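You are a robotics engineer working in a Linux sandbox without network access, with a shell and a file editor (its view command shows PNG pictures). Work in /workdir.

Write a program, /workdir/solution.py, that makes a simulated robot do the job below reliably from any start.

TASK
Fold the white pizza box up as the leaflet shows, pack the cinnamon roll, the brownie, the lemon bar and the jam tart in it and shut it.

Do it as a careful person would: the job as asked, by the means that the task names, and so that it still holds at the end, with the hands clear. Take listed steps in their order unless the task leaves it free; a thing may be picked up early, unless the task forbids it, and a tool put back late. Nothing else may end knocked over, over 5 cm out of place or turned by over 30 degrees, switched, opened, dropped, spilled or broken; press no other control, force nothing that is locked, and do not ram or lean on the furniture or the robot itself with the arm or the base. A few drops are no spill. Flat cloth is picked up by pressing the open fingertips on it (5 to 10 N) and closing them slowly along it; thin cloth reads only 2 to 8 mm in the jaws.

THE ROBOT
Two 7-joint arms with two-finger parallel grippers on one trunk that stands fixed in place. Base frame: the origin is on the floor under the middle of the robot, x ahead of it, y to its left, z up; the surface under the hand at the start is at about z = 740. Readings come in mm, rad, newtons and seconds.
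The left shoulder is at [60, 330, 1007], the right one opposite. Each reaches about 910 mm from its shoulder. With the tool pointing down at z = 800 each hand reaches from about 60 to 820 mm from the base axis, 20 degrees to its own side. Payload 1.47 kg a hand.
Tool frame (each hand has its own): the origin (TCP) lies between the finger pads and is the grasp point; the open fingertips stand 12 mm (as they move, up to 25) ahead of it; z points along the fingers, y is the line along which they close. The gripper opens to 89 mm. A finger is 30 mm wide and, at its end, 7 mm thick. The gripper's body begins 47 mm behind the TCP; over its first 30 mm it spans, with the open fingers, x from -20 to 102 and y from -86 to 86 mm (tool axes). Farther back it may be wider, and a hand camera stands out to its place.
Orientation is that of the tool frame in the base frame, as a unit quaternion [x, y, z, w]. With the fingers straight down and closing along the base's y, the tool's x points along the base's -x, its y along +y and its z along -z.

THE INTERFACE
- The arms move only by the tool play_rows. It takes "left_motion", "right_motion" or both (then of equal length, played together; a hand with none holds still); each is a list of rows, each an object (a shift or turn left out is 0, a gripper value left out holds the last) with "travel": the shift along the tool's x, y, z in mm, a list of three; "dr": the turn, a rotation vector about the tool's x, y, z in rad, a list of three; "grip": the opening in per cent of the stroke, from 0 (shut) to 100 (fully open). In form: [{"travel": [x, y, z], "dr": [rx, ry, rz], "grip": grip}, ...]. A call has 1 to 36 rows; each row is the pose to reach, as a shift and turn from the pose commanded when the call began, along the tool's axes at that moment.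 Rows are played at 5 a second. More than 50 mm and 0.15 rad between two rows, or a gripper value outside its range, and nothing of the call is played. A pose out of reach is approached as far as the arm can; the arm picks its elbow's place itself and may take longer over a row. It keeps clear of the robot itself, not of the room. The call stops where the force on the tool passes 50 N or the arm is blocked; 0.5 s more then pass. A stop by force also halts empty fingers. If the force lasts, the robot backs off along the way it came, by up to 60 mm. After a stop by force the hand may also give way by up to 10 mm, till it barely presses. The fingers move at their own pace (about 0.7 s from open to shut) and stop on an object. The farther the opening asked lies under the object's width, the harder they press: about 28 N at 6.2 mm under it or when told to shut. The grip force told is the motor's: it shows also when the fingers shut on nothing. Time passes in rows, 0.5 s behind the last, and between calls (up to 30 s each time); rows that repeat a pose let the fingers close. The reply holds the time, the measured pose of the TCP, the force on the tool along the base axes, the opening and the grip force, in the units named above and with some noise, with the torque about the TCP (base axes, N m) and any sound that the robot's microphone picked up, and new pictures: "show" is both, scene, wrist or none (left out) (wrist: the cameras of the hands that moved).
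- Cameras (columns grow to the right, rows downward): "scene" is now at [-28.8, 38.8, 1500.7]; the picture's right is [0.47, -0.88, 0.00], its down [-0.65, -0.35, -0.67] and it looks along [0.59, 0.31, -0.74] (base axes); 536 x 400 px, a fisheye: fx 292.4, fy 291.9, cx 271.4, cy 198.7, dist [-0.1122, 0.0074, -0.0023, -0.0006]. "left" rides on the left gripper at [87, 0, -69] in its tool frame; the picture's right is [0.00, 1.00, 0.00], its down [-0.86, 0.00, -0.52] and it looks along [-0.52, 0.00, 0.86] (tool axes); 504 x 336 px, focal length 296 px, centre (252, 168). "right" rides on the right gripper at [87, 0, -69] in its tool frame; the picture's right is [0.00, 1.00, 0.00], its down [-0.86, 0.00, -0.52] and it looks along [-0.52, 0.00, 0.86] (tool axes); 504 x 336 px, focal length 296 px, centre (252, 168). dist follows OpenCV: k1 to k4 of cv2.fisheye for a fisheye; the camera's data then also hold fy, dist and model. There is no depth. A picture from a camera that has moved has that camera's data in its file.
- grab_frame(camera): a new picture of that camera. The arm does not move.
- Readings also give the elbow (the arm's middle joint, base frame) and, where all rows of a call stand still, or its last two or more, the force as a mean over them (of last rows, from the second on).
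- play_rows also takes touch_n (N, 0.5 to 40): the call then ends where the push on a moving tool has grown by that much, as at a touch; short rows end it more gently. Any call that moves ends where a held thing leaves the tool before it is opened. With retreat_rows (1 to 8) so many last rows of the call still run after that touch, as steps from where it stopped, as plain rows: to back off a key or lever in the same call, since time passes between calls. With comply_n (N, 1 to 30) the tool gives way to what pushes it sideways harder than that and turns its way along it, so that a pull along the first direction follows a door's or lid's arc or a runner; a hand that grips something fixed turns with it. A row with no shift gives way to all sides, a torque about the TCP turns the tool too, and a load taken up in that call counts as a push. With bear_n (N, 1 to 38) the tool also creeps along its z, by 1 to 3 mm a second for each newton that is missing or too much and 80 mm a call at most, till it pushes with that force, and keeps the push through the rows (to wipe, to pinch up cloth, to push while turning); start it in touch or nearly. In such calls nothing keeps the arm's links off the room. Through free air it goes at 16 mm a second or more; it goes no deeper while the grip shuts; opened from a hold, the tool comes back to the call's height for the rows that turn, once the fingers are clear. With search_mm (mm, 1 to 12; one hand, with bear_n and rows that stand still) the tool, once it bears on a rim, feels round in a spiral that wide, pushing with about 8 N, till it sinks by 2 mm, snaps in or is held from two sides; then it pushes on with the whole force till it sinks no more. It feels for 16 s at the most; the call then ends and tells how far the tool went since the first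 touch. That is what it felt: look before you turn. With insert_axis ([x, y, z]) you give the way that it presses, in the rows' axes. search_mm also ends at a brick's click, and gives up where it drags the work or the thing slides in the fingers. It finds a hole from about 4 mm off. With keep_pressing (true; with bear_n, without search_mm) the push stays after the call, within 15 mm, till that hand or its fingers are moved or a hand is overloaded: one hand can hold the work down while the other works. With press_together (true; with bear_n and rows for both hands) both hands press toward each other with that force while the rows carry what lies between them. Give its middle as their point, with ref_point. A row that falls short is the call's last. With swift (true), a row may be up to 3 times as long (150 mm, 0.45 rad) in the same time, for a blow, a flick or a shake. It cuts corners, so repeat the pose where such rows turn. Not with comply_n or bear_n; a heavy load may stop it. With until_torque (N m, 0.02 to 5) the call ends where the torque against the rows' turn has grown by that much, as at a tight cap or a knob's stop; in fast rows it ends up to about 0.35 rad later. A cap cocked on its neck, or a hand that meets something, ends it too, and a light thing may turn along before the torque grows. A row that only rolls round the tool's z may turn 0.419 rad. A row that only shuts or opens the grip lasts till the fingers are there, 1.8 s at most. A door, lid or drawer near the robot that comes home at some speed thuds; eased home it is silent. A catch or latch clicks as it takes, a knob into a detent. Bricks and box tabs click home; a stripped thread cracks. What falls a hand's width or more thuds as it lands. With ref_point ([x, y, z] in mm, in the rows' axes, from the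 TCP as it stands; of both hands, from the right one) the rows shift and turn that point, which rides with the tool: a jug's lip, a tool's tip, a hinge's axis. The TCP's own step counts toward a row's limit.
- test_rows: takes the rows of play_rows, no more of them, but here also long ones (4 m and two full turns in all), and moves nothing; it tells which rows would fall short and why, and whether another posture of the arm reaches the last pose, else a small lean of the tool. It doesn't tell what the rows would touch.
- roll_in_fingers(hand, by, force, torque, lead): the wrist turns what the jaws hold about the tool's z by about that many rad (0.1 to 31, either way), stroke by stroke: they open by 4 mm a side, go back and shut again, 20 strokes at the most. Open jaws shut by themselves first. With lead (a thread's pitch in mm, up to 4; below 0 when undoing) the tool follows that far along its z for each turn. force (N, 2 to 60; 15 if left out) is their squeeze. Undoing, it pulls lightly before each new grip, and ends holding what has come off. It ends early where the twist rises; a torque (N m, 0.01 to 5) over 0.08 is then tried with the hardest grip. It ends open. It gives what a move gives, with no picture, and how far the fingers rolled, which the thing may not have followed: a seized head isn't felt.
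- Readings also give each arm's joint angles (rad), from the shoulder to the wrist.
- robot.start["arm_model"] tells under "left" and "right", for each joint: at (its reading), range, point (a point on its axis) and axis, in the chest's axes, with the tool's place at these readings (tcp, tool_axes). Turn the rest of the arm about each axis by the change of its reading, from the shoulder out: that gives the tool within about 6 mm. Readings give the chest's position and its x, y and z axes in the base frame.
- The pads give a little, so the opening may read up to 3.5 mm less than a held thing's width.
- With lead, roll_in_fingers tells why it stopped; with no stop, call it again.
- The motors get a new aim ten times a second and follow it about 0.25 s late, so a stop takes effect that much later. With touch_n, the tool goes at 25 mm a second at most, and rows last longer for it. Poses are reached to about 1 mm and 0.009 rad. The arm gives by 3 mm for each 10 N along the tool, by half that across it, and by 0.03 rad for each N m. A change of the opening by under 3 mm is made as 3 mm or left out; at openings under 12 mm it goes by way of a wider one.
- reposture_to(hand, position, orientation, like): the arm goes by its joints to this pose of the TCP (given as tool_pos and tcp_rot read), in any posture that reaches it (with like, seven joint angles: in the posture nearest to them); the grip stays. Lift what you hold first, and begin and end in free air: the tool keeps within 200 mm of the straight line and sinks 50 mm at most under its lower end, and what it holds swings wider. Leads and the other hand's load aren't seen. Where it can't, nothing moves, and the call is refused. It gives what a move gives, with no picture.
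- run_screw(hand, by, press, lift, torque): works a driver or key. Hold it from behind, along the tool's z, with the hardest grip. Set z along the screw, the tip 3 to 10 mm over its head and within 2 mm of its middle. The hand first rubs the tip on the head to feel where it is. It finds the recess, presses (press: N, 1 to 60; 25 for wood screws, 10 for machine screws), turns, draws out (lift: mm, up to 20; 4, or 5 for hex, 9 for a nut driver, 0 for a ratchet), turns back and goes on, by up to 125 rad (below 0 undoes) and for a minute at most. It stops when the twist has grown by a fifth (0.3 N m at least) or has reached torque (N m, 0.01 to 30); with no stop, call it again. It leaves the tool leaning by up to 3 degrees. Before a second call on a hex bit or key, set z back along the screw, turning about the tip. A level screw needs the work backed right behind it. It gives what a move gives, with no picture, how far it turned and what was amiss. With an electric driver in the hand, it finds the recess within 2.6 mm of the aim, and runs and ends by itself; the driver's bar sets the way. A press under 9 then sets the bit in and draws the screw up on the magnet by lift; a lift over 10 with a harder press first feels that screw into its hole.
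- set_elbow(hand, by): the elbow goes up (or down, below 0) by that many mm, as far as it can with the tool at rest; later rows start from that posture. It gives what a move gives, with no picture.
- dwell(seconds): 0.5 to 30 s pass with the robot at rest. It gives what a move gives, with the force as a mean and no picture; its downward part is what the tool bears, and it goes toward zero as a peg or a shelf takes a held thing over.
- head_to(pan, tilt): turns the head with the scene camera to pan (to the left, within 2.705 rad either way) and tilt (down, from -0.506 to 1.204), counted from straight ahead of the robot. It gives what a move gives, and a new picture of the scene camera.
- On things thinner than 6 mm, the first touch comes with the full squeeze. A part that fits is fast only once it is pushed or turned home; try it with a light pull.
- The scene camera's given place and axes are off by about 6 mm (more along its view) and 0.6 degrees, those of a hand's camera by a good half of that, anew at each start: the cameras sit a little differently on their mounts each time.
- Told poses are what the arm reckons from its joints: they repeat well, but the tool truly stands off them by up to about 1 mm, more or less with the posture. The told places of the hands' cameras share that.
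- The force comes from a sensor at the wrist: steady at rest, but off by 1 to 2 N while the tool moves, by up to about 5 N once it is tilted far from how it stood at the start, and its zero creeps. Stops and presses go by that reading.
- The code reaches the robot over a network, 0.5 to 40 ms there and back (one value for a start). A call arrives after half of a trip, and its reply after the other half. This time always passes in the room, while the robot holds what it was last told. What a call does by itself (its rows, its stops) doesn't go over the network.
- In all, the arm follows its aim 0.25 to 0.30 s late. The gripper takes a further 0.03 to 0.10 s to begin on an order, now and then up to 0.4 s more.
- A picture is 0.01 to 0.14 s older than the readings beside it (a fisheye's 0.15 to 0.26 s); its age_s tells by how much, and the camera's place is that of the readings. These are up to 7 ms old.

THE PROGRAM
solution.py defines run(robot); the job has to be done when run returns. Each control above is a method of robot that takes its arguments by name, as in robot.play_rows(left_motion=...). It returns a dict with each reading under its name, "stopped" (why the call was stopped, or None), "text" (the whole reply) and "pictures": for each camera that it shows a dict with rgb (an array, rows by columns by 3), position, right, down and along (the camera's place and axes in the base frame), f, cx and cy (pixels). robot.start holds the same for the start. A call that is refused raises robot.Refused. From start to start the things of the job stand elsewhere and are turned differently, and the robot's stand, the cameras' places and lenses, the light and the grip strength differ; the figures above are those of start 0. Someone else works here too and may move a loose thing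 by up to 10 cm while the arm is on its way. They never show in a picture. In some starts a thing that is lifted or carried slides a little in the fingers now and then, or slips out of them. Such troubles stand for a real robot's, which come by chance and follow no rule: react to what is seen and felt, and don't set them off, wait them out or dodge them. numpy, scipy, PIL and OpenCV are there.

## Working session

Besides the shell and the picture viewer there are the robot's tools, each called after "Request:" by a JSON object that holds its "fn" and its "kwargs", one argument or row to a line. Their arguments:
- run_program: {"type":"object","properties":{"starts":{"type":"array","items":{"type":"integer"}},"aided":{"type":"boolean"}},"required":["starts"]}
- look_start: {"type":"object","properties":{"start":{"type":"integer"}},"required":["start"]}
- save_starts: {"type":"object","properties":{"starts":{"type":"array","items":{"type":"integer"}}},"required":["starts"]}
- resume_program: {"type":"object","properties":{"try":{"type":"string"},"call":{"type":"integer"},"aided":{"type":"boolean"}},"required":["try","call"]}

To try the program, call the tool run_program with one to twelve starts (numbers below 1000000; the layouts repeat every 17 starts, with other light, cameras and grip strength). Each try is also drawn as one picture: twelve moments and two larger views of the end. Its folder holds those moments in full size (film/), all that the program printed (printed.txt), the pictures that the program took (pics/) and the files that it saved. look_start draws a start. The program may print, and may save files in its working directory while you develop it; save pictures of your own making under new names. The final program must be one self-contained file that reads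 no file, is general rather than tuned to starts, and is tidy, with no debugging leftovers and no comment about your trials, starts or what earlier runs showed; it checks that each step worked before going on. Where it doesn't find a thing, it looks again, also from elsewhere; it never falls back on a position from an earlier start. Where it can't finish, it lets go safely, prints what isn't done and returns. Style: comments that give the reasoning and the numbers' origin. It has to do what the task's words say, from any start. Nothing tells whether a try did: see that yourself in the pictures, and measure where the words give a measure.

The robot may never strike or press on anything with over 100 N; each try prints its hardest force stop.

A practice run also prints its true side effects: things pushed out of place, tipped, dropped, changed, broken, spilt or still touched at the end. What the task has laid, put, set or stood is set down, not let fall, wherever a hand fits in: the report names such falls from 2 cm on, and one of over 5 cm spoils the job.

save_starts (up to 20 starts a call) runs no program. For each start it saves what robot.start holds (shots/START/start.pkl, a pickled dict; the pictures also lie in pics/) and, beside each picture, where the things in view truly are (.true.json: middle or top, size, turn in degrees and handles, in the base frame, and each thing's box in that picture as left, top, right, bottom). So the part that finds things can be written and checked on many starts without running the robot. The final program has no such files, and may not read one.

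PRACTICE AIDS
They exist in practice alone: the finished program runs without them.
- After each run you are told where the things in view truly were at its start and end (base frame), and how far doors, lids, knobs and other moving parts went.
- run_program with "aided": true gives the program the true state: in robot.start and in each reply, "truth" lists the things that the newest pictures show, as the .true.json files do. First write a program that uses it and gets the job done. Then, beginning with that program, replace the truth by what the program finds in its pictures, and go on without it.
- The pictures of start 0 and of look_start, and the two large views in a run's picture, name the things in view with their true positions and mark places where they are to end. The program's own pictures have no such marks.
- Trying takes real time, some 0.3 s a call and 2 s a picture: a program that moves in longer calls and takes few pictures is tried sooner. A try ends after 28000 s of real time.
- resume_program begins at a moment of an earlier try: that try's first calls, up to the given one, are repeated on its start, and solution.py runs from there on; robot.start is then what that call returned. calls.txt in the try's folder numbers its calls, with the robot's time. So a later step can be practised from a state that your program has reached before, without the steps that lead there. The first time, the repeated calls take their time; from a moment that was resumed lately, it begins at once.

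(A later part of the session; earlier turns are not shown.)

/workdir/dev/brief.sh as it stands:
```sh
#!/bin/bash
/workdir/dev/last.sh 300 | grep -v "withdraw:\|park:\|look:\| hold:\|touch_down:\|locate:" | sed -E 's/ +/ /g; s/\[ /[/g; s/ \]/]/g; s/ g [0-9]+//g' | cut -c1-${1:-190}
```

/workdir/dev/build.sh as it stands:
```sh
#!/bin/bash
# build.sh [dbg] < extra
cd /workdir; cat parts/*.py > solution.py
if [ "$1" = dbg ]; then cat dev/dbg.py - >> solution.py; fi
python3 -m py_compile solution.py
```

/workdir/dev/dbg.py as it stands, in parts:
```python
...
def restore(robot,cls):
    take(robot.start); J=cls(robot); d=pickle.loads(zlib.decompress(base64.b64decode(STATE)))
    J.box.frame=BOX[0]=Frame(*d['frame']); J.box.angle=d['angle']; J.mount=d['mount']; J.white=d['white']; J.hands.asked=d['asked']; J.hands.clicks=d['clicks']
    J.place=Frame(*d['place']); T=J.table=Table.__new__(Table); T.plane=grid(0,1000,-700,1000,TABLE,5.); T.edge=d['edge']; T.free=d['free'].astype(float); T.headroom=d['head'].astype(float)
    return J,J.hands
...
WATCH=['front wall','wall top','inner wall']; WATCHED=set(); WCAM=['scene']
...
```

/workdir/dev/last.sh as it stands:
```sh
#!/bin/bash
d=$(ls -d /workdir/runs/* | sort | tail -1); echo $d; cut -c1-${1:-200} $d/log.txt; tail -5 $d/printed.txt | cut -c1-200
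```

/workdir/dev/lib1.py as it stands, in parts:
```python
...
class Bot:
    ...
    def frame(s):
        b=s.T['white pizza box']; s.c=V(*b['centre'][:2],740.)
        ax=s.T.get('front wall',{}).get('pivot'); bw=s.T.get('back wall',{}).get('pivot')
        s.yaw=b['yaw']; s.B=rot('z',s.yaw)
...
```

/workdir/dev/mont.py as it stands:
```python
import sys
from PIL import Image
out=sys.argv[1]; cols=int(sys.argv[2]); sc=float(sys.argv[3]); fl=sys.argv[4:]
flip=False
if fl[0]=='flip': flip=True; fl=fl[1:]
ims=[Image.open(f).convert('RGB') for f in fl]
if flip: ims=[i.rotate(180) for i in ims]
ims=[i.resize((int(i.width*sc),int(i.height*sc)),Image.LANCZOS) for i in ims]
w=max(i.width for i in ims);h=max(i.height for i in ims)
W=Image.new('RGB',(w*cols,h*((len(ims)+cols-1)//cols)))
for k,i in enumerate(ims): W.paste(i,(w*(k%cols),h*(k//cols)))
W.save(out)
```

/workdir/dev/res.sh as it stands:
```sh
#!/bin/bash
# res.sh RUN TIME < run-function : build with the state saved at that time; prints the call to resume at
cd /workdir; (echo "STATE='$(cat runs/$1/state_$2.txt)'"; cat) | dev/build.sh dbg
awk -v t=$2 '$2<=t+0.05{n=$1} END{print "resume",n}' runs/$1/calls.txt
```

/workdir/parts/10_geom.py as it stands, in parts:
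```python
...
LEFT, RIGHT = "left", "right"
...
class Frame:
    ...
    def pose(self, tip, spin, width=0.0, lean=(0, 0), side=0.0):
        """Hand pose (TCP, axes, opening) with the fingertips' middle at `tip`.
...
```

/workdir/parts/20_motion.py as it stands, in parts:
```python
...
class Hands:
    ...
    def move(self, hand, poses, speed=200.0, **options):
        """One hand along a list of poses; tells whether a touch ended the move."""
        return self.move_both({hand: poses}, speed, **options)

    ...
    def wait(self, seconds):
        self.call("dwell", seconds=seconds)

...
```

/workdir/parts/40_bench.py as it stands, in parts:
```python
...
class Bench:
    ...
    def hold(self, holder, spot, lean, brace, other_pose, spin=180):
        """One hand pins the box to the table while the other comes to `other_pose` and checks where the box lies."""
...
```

Request:
{"fn": "resume_program", "kwargs": {
  "try": "runs/049_start0",
  "call": 208,
  "aided": true
}}

```text
start 0: the program ran to its end; ended at 394 s after 39 calls; force stops 0; side effects: bakebox is still touched; bakebox front is still touched; bakebox inner is still touched; picture: runs/051_start0/film.png
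truly, at the start (base frame, mm): white pizza box middle [463.0, 300.0, 741.0], turned -23.0 degrees; cinnamon roll middle [432.0, -30.0, 758.0], turned -29.0 degrees; white pizza box inside top [464.0, 302.0, 743.0], turned -23.0 degrees; brownie middle [454.0, -140.0, 755.0], turned -24.0 degrees; lemon bar middle [390.0, -105.0, 755.0], turned -33.0 degrees; jam tart middle [495.0, -64.0, 754.0], turned -29.0 degrees; baking tin middle [443.0, -85.0, 744.0], turned -29.0 degrees; white pizza box front wall middle [421.0, 199.0, 741.0], turned to -0.0 degrees (shut 90.0, open 0.0); white pizza box inner wall middle [400.0, 149.0, 741.0], turned to 0.0 degrees (shut 90.0, open 0.0); white pizza box wall top middle [410.0, 174.0, 741.0], turned to -0.0 degrees (shut 90.0, open 0.0); white pizza box left front ear middle [323.0, 237.0, 741.0], turned to -0.0 degrees (shut 90.0, open 0.0); white pizza box right front ear middle [517.0, 156.0, 741.0], turned to -0.0 degrees (shut 90.0, open 0.0); white pizza box left side middle [366.0, 341.0, 741.0], turned to 0.0 degrees (shut 90.0, open 0.0); leaflet middle [748.0, 79.0, 873.0], turned -87.0 degrees; white pizza box right side middle [560.0, 260.0, 741.0], turned to 0.0 degrees (shut 90.0, open 0.0); white pizza box back wall middle [505.0, 402.0, 741.0], turned to -0.0 degrees (shut 90.0, open 0.0)
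truly, at the end (base frame, mm): white pizza box middle [426.0, 263.0, 741.0], turned -3.0 degrees; cinnamon roll middle [432.0, -30.0, 758.0], turned -29.0 degrees; white pizza box inside top [426.0, 265.0, 743.0], turned -3.0 degrees; brownie middle [454.0, -140.0, 755.0], turned -24.0 degrees; lemon bar middle [390.0, -105.0, 755.0], turned -33.0 degrees; white pizza box inner wall middle [423.0, 201.0, 772.0], turned to 38.0 degrees (shut 90.0, open 0.0); white pizza box wall top middle [422.0, 181.0, 788.0], turned to 94.4 degrees (shut 90.0, open 0.0); white pizza box front wall middle [422.0, 177.0, 765.0], turned to 90.5 degrees (shut 90.0, open 0.0); white pizza box back wall middle [431.0, 373.0, 741.0], turned to 0.0 degrees (shut 90.0, open 0.0); white pizza box right front ear middle [474.0, 178.0, 765.0], turned to 91.8 degrees (shut 90.0, open 0.0); white pizza box left back ear middle [375.0, 354.0, 765.0], turned to 79.0 degrees (shut 90.0, open 0.0); white pizza box right back ear middle [486.0, 348.0, 765.0], turned to 79.8 degrees (shut 90.0, open 0.0); white pizza box left side middle [344.0, 267.0, 765.0], turned to 89.7 degrees (shut 90.0, open 0.0); white pizza box right side middle [507.0, 259.0, 765.0], turned to 89.9 degrees (shut 90.0, open 0.0); white pizza box lid middle [436.0, 478.0, 741.0], turned to -0.0 degrees (shut 90.0, open 0.0); white pizza box left lid wing middle [341.0, 486.0, 742.0], turned to 0.0 degrees (shut 90.0, open 0.0)
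truly, parts that move: white pizza box front wall turns from 90 (shut) to 0 (open) degrees: -0 at the start, -0 to 95.2 on the way, 90.5 at the end; white pizza box inner wall turns from 90 (shut) to 0 (open) degrees: 0 at the start, 0 to 38 on the way, 38 at the end; white pizza box wall top turns from 90 (shut) to 0 (open) degrees: -0 at the start, -0 to 94.4 on the way, 94.4 at the end; white pizza box left front ear turns from 90 (shut) to 0 (open) degrees: -0 at the start, -0 to 121.1 on the way, 90 at the end; white pizza box right front ear turns from 90 (shut) to 0 (open) degrees: -0 at the start, -0 to 112.4 on the way, 91.8 at the end; white pizza box left side turns from 90 (shut) to 0 (open) degrees: 0 at the start, 0 to 89.7 on the way, 89.7 at the end; white pizza box right side turns from 90 (shut) to 0 (open) degrees: 0 at the start, 0 to 91.7 on the way, 89.9 at the end; white pizza box back wall turns from 90 (shut) to 0 (open) degrees: -0 at the start, -0 to -0 on the way, 0 at the end
```

```bash
cd /workdir && dev/brief.sh; d=$(ls -d runs/* | tail -1); python3 dev/mont.py dev/a.png 2 1.5 $(ls $d/pics/*_left.png | tail -1) $(ls $d/pics/*_right.png | tail -1)
```

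```text
/workdir/runs/051_start0
 run:1115 t=378 gap 59 r [-1 -78 85] F[-1 -3 1] w0 | fw=93 wt=12 iw=10 lfe=108 rfe=103 ls=79 rs=76
 run:1115 t=379 gap 47 r [-0 -64 83] F[-0 -3 1] w0 | fw=95 wt=21 iw=13 lfe=119 rfe=109 ls=79 rs=76
 run:1115 t=380 gap 39 r [0 -53 75] F[-1 -3 2] w0 | fw=95 wt=38 iw=13 lfe=121 rfe=112 ls=78 rs=75
 run:1115 t=381 gap 36 r [-1 -53 70] F[-0 0 4] w0 | fw=94 wt=45 iw=13 lfe=109 rfe=109 ls=77 rs=76
 run:1115 t=382 gap 20 r [-1 -50 61] F[-1 -0 6] w0 | fw=93 wt=58 iw=14 lfe=111 rfe=111 ls=81 rs=80
 run:1116 t=384 gap 27 r [-1 -71 58] F[-1 0 6] w40 | fw=93 wt=63 iw=14 lfe=112 rfe=112 ls=82 rs=82
 run:1118 t=385 gap 24 r [-1 -68 57] F[-1 1 8] w41 | fw=92 wt=65 iw=14 lfe=112 rfe=112 ls=83 rs=83
 run:1118 t=386 gap 21 r [-1 -67 49] F[-1 1 7] w40 | fw=91 wt=77 iw=14 lfe=110 rfe=111 ls=88 rs=88
 run:1118 t=388 gap 18 r [-1 -67 46] F[-3 -4 14] w44 | fw=91 wt=79 iw=14 lfe=110 rfe=111 ls=89 rs=89
 run:1118 t=389 gap 17 r [-1 -68 36] F[-1 -4 9] w46 | fw=91 wt=79 iw=33 lfe=92 rfe=104 ls=89 rs=92
 run:1118 t=391 gap 17 r [-1 -68 35] F[-4 -6 15] w45 | fw=91 wt=78 iw=36 lfe=92 rfe=103 ls=89 rs=92
 !! 22 run:1118 stopped in row 1 (right hand): the held thing left the tool; the commanded pose is now the measured one
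 22 run:1118 t=393 gap 19 l tip [0.3 52.2 2.8] F [-1.4 4.5 24.6] w 0.0 r tip [-0.9 -69.9 23.2] F [0.3 -0.6 1.6] w 39.8 STOP stopped in row 1 (right hand): the held thing left the tool;
 run:1118 t=393 gap 19 r [-1 -70 23] F[0 -1 2] w40 | fw=91 wt=92 iw=37 lfe=92 rfe=92 ls=90 rs=90
 run:1118 t=394 gap 18 r [0 -70 20] F[-1 -0 4] w40 | fw=90 wt=94 iw=38 lfe=90 rfe=92 ls=90 rs=90
```

View /workdir/dev/a.png

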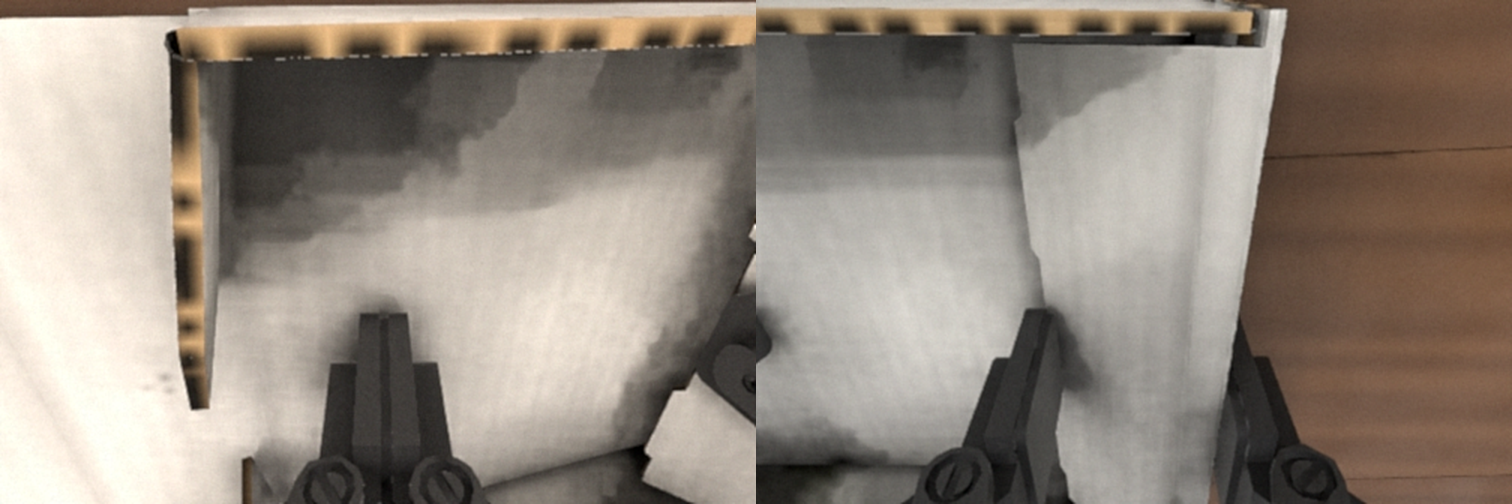

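```bash
cd /workdir && ls runs/049_start7/state*; dev/res.sh 049_start7 $(ls runs/049_start7/state_24* | sed -E 's/.*state_(.*)\.txt/\1/') <<'EOF'
def run(robot):
    J,H=restore(robot,Folding); box=J.box
    WATCH[:]=['left back ear','right back ear','left side','right side']
    sv, hand, holder = (1, LEFT, RIGHT)
    at = lambda su, inward, past, z=22: box.frame.pose((su * (87 - inward), sv * (83.3 + past), z), 180, 0, (0, sv * 12))
    J.hold(holder, (0, -52 * sv), (0, -15 * sv), (0, min(sv, 0)), at(sv, -32, 52, 110))
    WATCHED.add('run')
    for su,z,path in ((1,22,((-12, 50), (9, 42), (22, 26), (34, 10), (39, -8), (36, -20))),(-1,13,((-12, 50), (9, 42), (22, 26), (34, 10), (40, -2),(41,-10)))):
        H.move(hand, [at(su, -55, 52, 80), at(su, -55, 52,z)])
        for p in path: H.move(hand,[at(su,*p,z)],70)
        H.wait(1.5)
        H.move(hand, [at(su, 45, -5,z), at(su, 45, 5, 85)], 150)
EOF
```

```text
runs/049_start7/state_137.2.txt
runs/049_start7/state_193.0.txt
runs/049_start7/state_244.7.txt
runs/049_start7/state_287.9.txt
runs/049_start7/state_331.3.txt
runs/049_start7/state_373.6.txt
runs/049_start7/state_465.0.txt
runs/049_start7/state_596.2.txt
runs/049_start7/state_645.8.txt
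runs/049_start7/state_696.3.txt
runs/049_start7/state_745.0.txt
resume 137
```

```bash
cd /workdir && ls parts dev && wc -l parts/* && cat parts/10_geom.py parts/20_motion.py
```

```text
dev:
a.png
b.png
brief.sh
build.sh
dbg.py
fing.py
hinge.py
kin.py
l.sh
last.sh
lib0.py
lib1.py
logp.py
m0.png
m1.png
mk.sh
mont.py
off.py
r.py
r_front.py
rect.py
res.pkl
res.sh
sim.py
t1.py
t2.py
tab.py
tops.py
v1.py
v2.py
v3.py
vis.py
x35.py
x37.py
x38.py
x45.py
x46.py

parts:
10_geom.py
20_motion.py
30_see.py
35_room.py
40_bench.py
50_fold.py
   76 parts/10_geom.py
  162 parts/20_motion.py
  215 parts/30_see.py
   64 parts/35_room.py
  209 parts/40_bench.py
  249 parts/50_fold.py
  975 total
import re

import cv2
import numpy as np
from scipy import ndimage
from scipy.optimize import least_squares
from scipy.spatial.transform import Rotation

LEFT, RIGHT = "left", "right"
UP = np.array([0.0, 0.0, 1.0])
DOWN = np.diag([-1.0, 1.0, -1.0])  # tool axes with the fingers down and the camera toward the robot
STROKE = 88.9                      # the gripper's full opening
TABLE = 740.0                      # height of the table top
CARD = 2.6                         # thickness of the card
CAMERA = np.array([87.0, 0, -69])  # a hand's camera in its tool frame
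CUBE = [(x, y, z) for x in (-1, 1) for y in (-1, 1) for z in (-1, 1)]


class Trouble(Exception):
    """A step did not work out."""


def vec(*a):
    return np.array(a, float)


def sind(a):
    return np.sin(np.radians(a))


def cosd(a):
    return np.cos(np.radians(a))


def wrap(a):
    return (a + 180.0) % 360.0 - 180.0


def turn(axis, degrees):
    """Rotation matrix about an axis."""
    x, y, z = np.asarray(axis, float) / np.linalg.norm(axis)
    k = np.array([[0, -z, y], [z, 0, -x], [-y, x, 0]])
    return np.eye(3) + sind(degrees) * k + (1 - cosd(degrees)) * k @ k


def finger_reach(width):
    """How far the fingertips stand ahead of the TCP: they ride on 54.8 mm parallel links."""
    return np.sqrt(54.8 ** 2 - (width / 2 - 9) ** 2) - 29.7


class Frame:
    """A frame that lies on the table: origin and turn about the vertical."""

    def __init__(self, x, y, z, yaw):
        self.origin, self.yaw, self.axes = vec(x, y, z), float(yaw), turn(UP, yaw)

    def world(self, p):
        return np.asarray(p, float) @ self.axes.T + self.origin

    def local(self, p):
        return (np.asarray(p, float) - self.origin) @ self.axes

    def sub(self, x, y, yaw):
        return Frame(*self.world((x, y, 0)), self.yaw + yaw)

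    def pose(self, tip, spin, width=0.0, lean=(0, 0), side=0.0):
        """Hand pose (TCP, axes, opening) with the fingertips' middle at `tip`.

        The hand is spun by `spin` degrees from DOWN and leans toward +x, +y by `lean` degrees.
        With `side`, the point placed at `tip` lies that far along the closing line instead."""
        tilt = np.hypot(*lean)
        axes = self.axes @ (turn((-lean[1], lean[0], 0), tilt) if tilt else np.eye(3)) @ turn(UP, spin) @ DOWN
        return self.world(tip) - axes @ vec(0, side, finger_reach(width)), axes, width


ROOM = Frame(0, 0, TABLE, 0)


# ---------------------------------------------------------------- the arms

class Arm:
    """One arm's kinematics, from the model that the robot gives at the start."""

    def __init__(self, start, hand):
        model = start["arm_model"][hand]
        chest, at = np.array(start["chest axes"]).T, np.array(start["chest position"])
        self.mirror = 1 if hand == RIGHT else -1
        self.zero, self.limits = np.array(model["at"]), np.array(model["range"])
        self.points = np.array(model["point"]) @ chest.T + at
        self.joint_axes = np.array(model["axis"]) @ chest.T
        self.tcp = chest @ model["tcp"] + at
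        self.tool = Rotation.from_matrix(chest @ np.array(model["tool_axes"]).T).as_matrix()

    def forward(self, q):
        rot, shift, points, axes = np.eye(3), np.zeros(3), [], []
        for point, axis, angle in zip(self.points, self.joint_axes, np.degrees(q - self.zero)):
            points.append(rot @ point + shift)
            axes.append(rot @ axis)
            step = turn(axis, angle)
            shift, rot = shift + rot @ (point - step @ point), rot @ step
        return rot @ self.tcp + shift, rot @ self.tool, np.array(points), np.array(axes)

    def balls(self, q, width):
        """The arm and its hand as a string of balls (x, y, z, radius), sized from pictures of it."""
        tcp, tool, p, axes = self.forward(np.array(q))
        elbow = p[4] + axes[4] * ((p[3] - p[4]) @ axes[4])
        hand = lambda *a: tcp + tool @ a
        links = [(p[0], p[1], 80), (p[1], p[2], 80), (p[2], p[3], 65), (p[3] - axes[3] * 55, p[3] + axes[3] * 55, 60),
                 (p[3], elbow, 60), (elbow, p[4], 55), (p[5] - axes[5] * 35, p[5] + axes[5] * 35, 48),
                 (p[6] - tool[:, 2] * 105, p[6], 45), (hand(35, 0, -120), hand(87, 0, -82), 22)]
        ahead = finger_reach(width)
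        for s in (-1, 1):
            knuckle = hand(0, s * (width / 2 + 10), ahead - 45)
            links += [(hand(0, s * 22, -135), hand(0, s * 22, -75), 35), (hand(0, s * (width / 2 + 4), ahead - 8), knuckle, 17),
                      (knuckle, hand(0, s * (0.4 * width + 40), ahead - 70), 17)]
        return np.array([(*at, r) for a, b, r in links for at in np.linspace(a, b, int(np.linalg.norm(b - a) / r * 2) + 2)])

    def posture(self, pose, swivel=-0.3):
        """Joint angles for a pose with the elbow up and a little out, or None if out of reach."""
        place, axes = pose[:2]
        bearing = self.mirror * np.arctan2(*(place - self.points[0])[1::-1])
        spin = np.arctan2(-axes[0, 1], axes[1, 1]) * self.mirror
        for twist in (swivel, swivel + 0.5, swivel - 0.5):
            q = vec(bearing - twist, 0.4, twist, 1.7, 0, 1.2, bearing - spin - np.pi)
            for _ in range(60):
                at, rot, points, joint_axes = self.forward(q)
                error = np.r_[(place - at) / 300, Rotation.from_matrix(axes @ rot.T).as_rotvec()]
                if np.abs(error).max() < 1e-3:
                    break
                jac = np.vstack([np.cross(joint_axes, at - points).T / 300, joint_axes.T]) * (1, 1, .2, 1, 1, 1, 1)
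                step = jac.T @ np.linalg.solve(jac @ jac.T + 1e-3 * np.eye(6), error) * (1, 1, .2, 1, 1, 1, 1)
                q += step * min(1.0, 0.3 / np.abs(step).max())
            q[6] = np.radians(wrap(np.degrees(q[6])))
            if np.abs(error).max() < 2e-3 and min((q - self.limits[:, 0]).min(), (self.limits[:, 1] - q).min()) > 0.12:
                return q
        return None


class Hands:
    """Moves the hands along absolute poses, and keeps the newest readings."""

    def __init__(self, robot):
        self.robot, self.reading = robot, dict(robot.start)
        self.arm = {h: Arm(robot.start, h) for h in (LEFT, RIGHT)}
        self.asked = {h: robot.start[h + "_grip_width"] for h in (LEFT, RIGHT)}
        self.carrying, self.clicks = False, 0
        self.aim = {}  # the pose last commanded, where known: under load the hand stands some mm off it

    def call(self, name, **args):
        try:
            reply = getattr(self.robot, name)(**args)
        except self.robot.Refused as refusal:
            raise Trouble(str(refusal))
        self.reading.update(reply)
        self.clicks += sum(line.count("click") for line in reply["text"].splitlines() if "heard" in line)
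        return reply

    def balls(self):
        return np.vstack([arm.balls(self.reading[h + "_joint angles"], self.opening(h)) for h, arm in self.arm.items()])

    def pose(self, hand, shift=(0, 0, 0), width=None):
        axes = Rotation.from_quat(self.reading[hand + "_tcp_rot"]).as_matrix()
        return vec(*self.reading[hand + "_tool_pos"]) + shift, axes, self.asked[hand] if width is None else width

    def opening(self, hand):
        return self.reading[hand + "_grip_width"]

    def tip(self, hand, side=0.0):
        place, axes, _ = self.pose(hand)
        return place + axes @ vec(0, side, finger_reach(self.opening(hand)))

    def force(self, hand):
        return vec(*self.reading[hand + "_force"])

    def move_both(self, paths, speed=200.0, push=None, **options):
        """Play each hand's list of poses together. `push` is (newtons, direction) to bear with."""
        starts = {h: self.aim[h] if h in self.aim and np.linalg.norm(self.force(h)) > 1.5 else self.pose(h) for h in paths}
        self.aim = {}
        dense = {h: [] for h in paths}
        last = dict(starts)
        for targets in zip(*paths.values()):
            legs = {h: (last[h], t, Rotation.from_matrix(last[h][1].T @ t[1]).as_rotvec()) for h, t in zip(paths, targets)}
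            # five rows a second, each within the 50 mm and 0.15 rad that a row may take
            count = int(np.ceil(max(max(np.linalg.norm(b[0] - a[0]) / min(speed / 5, 45), np.linalg.norm(r) / 0.13, 1)
                                    for a, b, r in legs.values())))
            for h, (a, b, r) in legs.items():
                for t in np.arange(1, count + 1) / count:
                    dense[h].append((a[0] + (b[0] - a[0]) * t, a[1] @ Rotation.from_rotvec(r * t).as_matrix(),
                                     a[2] + (b[2] - a[2]) * t))
                last[h] = b
        first, total = 0, len(dense[next(iter(paths))])
        while first < total:
            args = dict(options)
            for h, (place, axes, _) in starts.items():
                chunk = dense[h][first:first + 36]
                args[h + "_motion"] = [{"travel": (axes.T @ (p - place)).tolist(),
                                        "dr": Rotation.from_matrix(axes.T @ r).as_rotvec().tolist(),
                                        "grip": float(np.clip(100 * w / STROKE, 0, 100))} for p, r, w in chunk]
                if push:
                    args.update(bear_n=push[0], insert_axis=(axes.T @ push[1] / np.linalg.norm(push[1])).tolist())
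                starts[h], self.asked[h] = chunk[-1], chunk[-1][2]
            stopped = self.call("play_rows", **args)["stopped"]
            if not stopped:
                first += 36
            elif "touch_n" in options and "as was asked" in stopped:
                return True
            elif "left the tool" in stopped and not self.carrying:
                # card that gives way between the fingers reads like a lost load: go on from that row
                row = re.search(r"row (\d+)", stopped)
                first = min(first + max(int(row.group(1)) - 1, 1) if row else total, total - 1)
                starts = {h: self.pose(h) for h in paths}
            else:
                raise Trouble(stopped)
        self.aim = {} if push else starts
        return False

    def move(self, hand, poses, speed=200.0, **options):
        """One hand along a list of poses; tells whether a touch ended the move."""
        return self.move_both({hand: poses}, speed, **options)

    def bear(self, hand, newtons, direction, seconds, keep=False):
        options = {"keep_pressing": True} if keep else {}
        self.move(hand, [self.pose(hand)] * int(seconds * 5), push=(newtons, direction), **options)

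    def wait(self, seconds):
        self.call("dwell", seconds=seconds)

    def grip(self, hand, width, rows=4):
        self.move(hand, [(*self.aim.get(hand, self.pose(hand))[:2], width)] * rows)

    def swing(self, hand, pose, swivel=-0.3):
        """Go by the joints into a fresh posture: long runs of rows let the elbow wander."""
        joints = self.arm[hand].posture(pose, swivel)
        if joints is None:
            raise Trouble("the %s hand does not reach %s" % (hand, pose[0].round()))
        self.aim = {}
        self.call("reposture_to", hand=hand, position=pose[0].tolist(),
                  orientation=Rotation.from_matrix(pose[1]).as_quat().tolist(), like=joints.tolist())
```

```bash
cd /workdir && cat parts/50_fold.py
```

```text
# ---------------------------------------------------------------- folding

def lid_point(wall, lid, s, n):
    """(v, z) of the point s mm along the lid and n mm off its inner side, with back wall and lid at these angles."""
    return (86.6 + 46.7 * cosd(wall) + s * cosd(wall + lid) - n * sind(wall + lid),
            1.3 + 46.7 * sind(wall) + s * sind(wall + lid) + n * cosd(wall + lid))


class Folding(Bench):
    """The leaflet's folds. A crease that is held for 7 s keeps about 0.6 of its angle, so each is folded too far."""

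    # crease (u, v, way out), panel's length, folding hand with its spin and sideways lean, angles (wanted, least);
    # the holder's spot, lean and brace
    FLAPS = {"near side": ((-81.4, -10, 180), 47.5, RIGHT, -90, 14, (92, 80), (40, 15), (20, 20), (-1, 0)),
             "far side": ((81.4, 10, 0), 47.5, LEFT, 270, 14, (93, 80), (-25, -15), (-8, -28), (1, 0)),
             "near wing": ((-76.5, 225, 180), 39.5, LEFT, 90, -14, (92, 85), (20, 180), (12, -28), (-1, 0)),
             "far wing": ((76.5, 225, 0), 39.5, LEFT, 270, 14, (92, 85), (-15, 180), (-8, -28), (1, 0)),
             "flap": ((0, 297, 90), 39, LEFT, 90, 0, (75, 60), (0, 180), (0, -28), (0, 1))}

    @staticmethod
    def pad(crease, spin):
        """Poses of the outer finger's pad, x mm out from a crease and z mm up, with the fingers apart."""
        side = -0.5 * np.sign(sind(spin))
        return lambda x, z, lean, y=0, roll=0, width=36: crease.pose((x, y, z), spin, width, (lean, roll), side * width)

    def lift_edge(self, hand, crease, spin, length):
        """No finger gets under flat card. So a pad presses against the panel's edge and takes it up by friction.
        The crease gives at about 15 degrees; from 35 the edge sinks back to a height that lets the finger under."""
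        H, out, pad = self.hands, crease.axes[:, 0], self.pad(crease, spin)
        for _ in range(3):
            H.move(hand, [pad(length + 9, 25, 6), pad(length + 7, 2, 6)], 150)
            H.move(hand, [pad(length + 7, 1, 6)] * 3 + [pad(length + 2, 1, 6)], 15, push=(2, -UP))
            reach = (H.tip(hand) - H.arm[hand].points[0]) * (1, 1, 0)
            H.bear(hand, 12, -out - UP * (0.1 + 0.2 * out @ reach / np.linalg.norm(reach)), 1.2)
            x, _, z = crease.local(H.tip(hand, -18 * np.sign(sind(spin))))
            if abs(x - length) > 8:
                raise Trouble("the finger misses the card's edge")
            # in short rows: the pad loses the edge in a brisk start
            H.move(hand, [pad(x + length * (cosd(a) - 1), z + length * sind(a), 6) for a in np.linspace(3, 35, 10)],
                   push=(12, -out - 0.3 * UP))
            held = H.force(hand) @ out > 2
            H.move(hand, [H.pose(hand, out * 25)], 80)
            if held:
                return
        raise Trouble("the card's edge slips off the finger")

    def fold_flap(self, name):
        H, box = self.hands, self.box
        where, length, hand, spin, roll, (wanted, least), *holding = self.FLAPS[name]
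        over = wanted / 0.6

        def act():
            nonlocal over
            if box.angle[name] > 45:
                over = min(over + (wanted - box.angle[name]) / 0.6, 165)
            self.hold(RIGHT if hand == LEFT else LEFT, *holding,
                      box.frame.sub(*where).pose((length + 10, 60 * np.sign(roll), 120), spin, 36, (6, 0)),
                      190 if hand == RIGHT else 180)
            crease = box.frame.sub(*where)
            pad, r = self.pad(crease, spin), 0.76 * length
            at = lambda a, r, lean=20, roll=0, width=36: pad(r * cosd(a) + 1.3 * sind(a), 1.3 + r * sind(a) - 1.3 * cosd(a),
                                                             lean, 0, roll, width)
            if box.angle[name] < 20:
                self.lift_edge(hand, crease, spin, length)
            H.move(hand, [pad(length + 12, 25, 14), pad(length + 6, 3, 20)], 80)
            if H.move(hand, [pad(length - 3, 3, 20), at(15, length - 6)], touch_n=10):
                raise Trouble("the finger does not get under the card")
            # toward the end the hand leans away from the holder, and the inner finger draws in
            H.move(hand, [at(30, length - 8), at(45, r + 2), at(65, r)]
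                   + [at(85 + (over - 85) * k / 4, r, 19 - k, roll * (k + 1) / 5, 33.6 - 2.4 * k) for k in range(5)], 50)
            H.wait(7)
            box.angle[name] = wanted
            H.move(hand, [at(min(125, over - 10), r, 20, roll * 0.7, 24), at(90, r, 20, roll * 0.7, 30),
                          pad(15, length + 12, 15, 0, roll * 0.7), pad(30, length + 50, 6, roll * 1.4, roll * 0.35)], 100)

        def done():
            self.locate(30 if abs(where[1]) < 50 else 170, [name])
            return box.angle[name] >= least

        self.insist("Folding the " + name, act, done)

    def fold_ears(self, end):
        """Shut fingers sweep each ear of the front or back end round its upright crease, into the tray."""
        H, box = self.hands, self.box
        sv, hand, holder = (1, LEFT, RIGHT) if end == "back" else (-1, RIGHT, LEFT)
        ears = {"%s %s ear" % (side, end): su for side, su in (("far", 1), ("near", -1))[::sv]}
        at = lambda su, inward, past, z=22: box.frame.pose((su * (87 - inward), sv * (83.3 + past), z), 180, 0, (0, sv * 12))

        def act():
            self.hold(holder, (0, -52 * sv), (0, -15 * sv), (0, min(sv, 0)), at(sv, -32, 52, 110))
            for name, su in ears.items():
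                if box.angle[name] < 50:
                    H.move(hand, [at(su, -55, 52, 80), at(su, -55, 52)])
                    H.move(hand, [at(su, *p) for p in ((-12, 50), (9, 42), (22, 26), (34, 10), (39, -8), (36, -20))], 70)
                    H.wait(1.5)
                    box.angle[name] = 80
                    H.move(hand, [at(su, 45, -5), at(su, 45, 5, 85)], 150)

        def done():
            self.locate(30, ears)
            return all(box.angle[name] >= 50 for name in ears)

        self.insist("Folding the %s ears" % end, act, done)

    def pinch_card(self, hand, above, pose):
        """Come down astride a standing panel and take it between the fingers."""
        H = self.hands
        H.move(hand, [above])
        if H.move(hand, [pose], touch_n=5):
            raise Trouble("the %s hand comes down on the card" % hand)
        H.grip(hand, 0, 5)
        if not 1.5 < H.opening(hand) < 6:
            raise Trouble("the %s hand has no card between its fingers" % hand)

    def crease_front(self):
        """Lifted by its far edge, the front wall might give at any of its three creases. So it is held
        down, and the tray is tipped up by a side instead; set down again, the tray leaves the wall aslant."""
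        H, box = self.hands, self.box

        def side(a, width, n=22):
            slant = 90 - box.angle["far side"]
            place, axes, _ = box.frame.pose((81.4 + n * sind(slant), 40, n * cosd(slant)), 270, width, (slant, 24))
            hinge, tip = box.frame.world((0, -86.6, CARD / 2)), turn(box.frame.axes[:, 0], a)
            return hinge + tip @ (place - hinge), tip @ axes, width

        def act():
            self.hold(RIGHT, (0, -128), (0, -24), (0, 0), side(0, 30, 120), 190)
            self.pinch_card(LEFT, side(0, 30, 65), side(0, 30))
            H.move(LEFT, [side(a, 0) for a in range(7, 50, 7)], 80)
            H.wait(3)
            box.angle["front wall"] = 20.0
            # held down any longer, the wall would be bent flat again
            H.move(LEFT, [side(a, 0) for a in (42, 35, 27)], 80)
            back = -self.braced.pop(RIGHT)
            H.move(RIGHT, [H.pose(RIGHT, back + 8 * UP), H.pose(RIGHT, box.frame.axes @ (0, -85, 70))], 150)
            H.move(LEFT, [side(a, 0) for a in (20, 13, 6, 1)], 80)
            H.grip(LEFT, 30, 3)
            H.move(LEFT, [side(0, 30, 80)])

        def done():
            self.locate(0, ["front wall"])
            return box.angle["front wall"] > 9

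        self.insist("Creasing the front wall", act, done)

    def lock_front(self):
        """Raise the front wall, roll its upper half over the ears, and press its tabs into the floor's slots."""
        H, box = self.hands, self.box
        panels = ("front wall", "wall top", "inner wall")

        def act():
            self.hold(LEFT, (0, 55), (0, 15), (0, -1), box.frame.pose((0, -200, 120), 180, 0, (0, -6)))
            crease = box.frame.sub(0, -86.6, -90)
            self.roll_over(crease)
            box.angle.update(dict.fromkeys(panels, 90.0))
            self.lock_tabs(crease)

        def done():
            self.locate(0, panels[:1])
            return H.clicks >= clicks + 2 and box.angle["front wall"] > 83

        clicks = H.clicks
        self.insist("Locking the front wall", act, done)

    def roll_over(self, crease):
        H = self.hands
        # the pad of the finger inside the tray, s mm in from the crease
        inner = lambda s, z, width=0, lean=0: crease.pose((-s, 0, z), -90, width, (lean, 0), -width / 2)
        H.move(RIGHT, [inner(-120, 60, 0, 14), inner(-118, 8, 0, 20)])
        # shut fingers push the wall upright against the ears, then bend its upper half over them
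        H.move(RIGHT, [inner(-r * cosd(a), r * sind(a), 0, lean) for a, r, lean in
                       ((5, 100, 20), (15, 88, 20), (30, 80, 20), (48, 76, 16), (65, 76, 12), (81, 80, 8), (96, 86, 8))], 70)
        H.move(RIGHT, [inner(24, 83, 0, 8), inner(34, 74, 0, 8), inner(31, 66, 0, 5), inner(33, 55)], 40)
        # the outer finger goes back over the wall and keeps it upright while the inner one takes the card down
        H.move(RIGHT, [inner(32, 54, 4), inner(32, 53, 40)], 15)
        H.move(RIGHT, [inner(36, 42, 42), inner(38, 28, 44), inner(36, 18, 41), inner(30, 9, 35, -3), inner(24, 6, 29, -5)], 30)
        self.pinch(crease, 18, ((-5, 8, 7), (0, 7, 8), (5, 5, 9), (10, 4, 10), (5, 3, 10), (0, 3, 10)))
        H.move(RIGHT, [inner(16, 10, 26)])

    def pinch(self, crease, width, rocking):
        """Squeeze the double wall at its foot and rock it, so that the tabs scrape along to their slots."""
        poses = [(*crease.pose((-s, 0, z), -90, width, (lean, 0))[:2], 0) for lean, s, z in rocking]
        self.hands.move(RIGHT, poses[:1] * 5 + [pose for pose in poses[1:] for _ in range(2)], 30)

    def lock_tabs(self, crease):
        H = self.hands
        at = lambda s, z, width: crease.pose((-s, 0, z), -90, width)
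        clicks = H.clicks
        for _ in range(3):
            H.move(RIGHT, [at(3, 7, 26)], 80)
            self.pinch(crease, 12, ((0, 3, 7), (0, 0, 7), (-4, 1, 7), (-8, 2, 6), (0, 3, 7)))
            H.move(RIGHT, [at(3, 7, 26)] * 2 + [at(3, 75, 26), at(4, 75, 0), at(4, 75, 0), at(4, 55, 0)])
            for newtons in (8, 20):
                H.bear(RIGHT, newtons, -UP, 1.4)
            H.move(RIGHT, [at(4, 75, 0), at(3, 75, 26), at(3, 75, 26)])
            if H.clicks >= clicks + 2:
                return

    def raise_lid(self):
        """The right hand holds the tray by its side, the left takes the lid up by a wing. Let go, the lid sinks back half way."""
        H, box = self.hands, self.box
        side = lambda z: box.frame.pose((-81.4, -42, z), 90, 24, (0, -20))
        wing = lambda a, width, n=19: box.frame.pose((76, *lid_point(a, 0, 80, n)), 90, width, (0, 52 - a))

        def act():
            for hand, pose in ((LEFT, wing(0, 26, 110)), (RIGHT, side(110))):
                H.swing(hand, pose)
                H.grip(hand, pose[2], 1)
            self.pinch_card(RIGHT, side(65), side(20))
            self.pinch_card(LEFT, wing(0, 26, 60), wing(0, 26))
            H.move(LEFT, [wing(a, 0) for a in range(12, 97, 12)], 100)
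            H.wait(7)
            box.angle.update({"back wall": 39.0, "lid": 9.0})
            H.move(LEFT, [wing(a, 0) for a in (84, 72, 62, 54)], 100)
            H.grip(LEFT, 26, 2)
            H.move(LEFT, [wing(54, 26, 70), H.pose(LEFT, 120 * UP)])

        def done():
            self.locate(30, ["back wall"])
            return box.angle["back wall"] > 22

        self.insist("Raising the lid", act, done)

    def choose_place(self, wish, extra):
        """Room is needed for the card, for a finger at the points `extra`, and higher up for the hand beyond the far side."""
        outline = self.box.footprint()
        high = [(175, v) for v in range(-140, 340, 20)] + [(u, 380) for u in (-60, 0, 60, 120)]
        self.place = self.table.best_place(wish, np.vstack([outline, extra]), np.array(high))

    def fold(self):
        self.survey()
        # there the tray lies midway in the reach of both hands
        self.choose_place((430, 180), [(-20, -210), (20, -210)])
        self.bring()
        self.calibrate()
        self.fold_flap("near side")
        self.fold_flap("far side")
        self.fold_ears("back")
        self.fold_ears("front")
        self.crease_front()
        self.lock_front()
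        # the right hand has to reach the tray's far corner with its fingers straight down
        if np.linalg.norm((self.place.world((35, 40, 0)) - self.hands.arm[RIGHT].points[0])[:2]) > 690:
            self.choose_place((430, 135), [(-90, -105), (0, -105), (90, -105)])
        for name in ("near wing", "far wing", "flap"):
            self.fold_flap(name)
        self.raise_lid()
```

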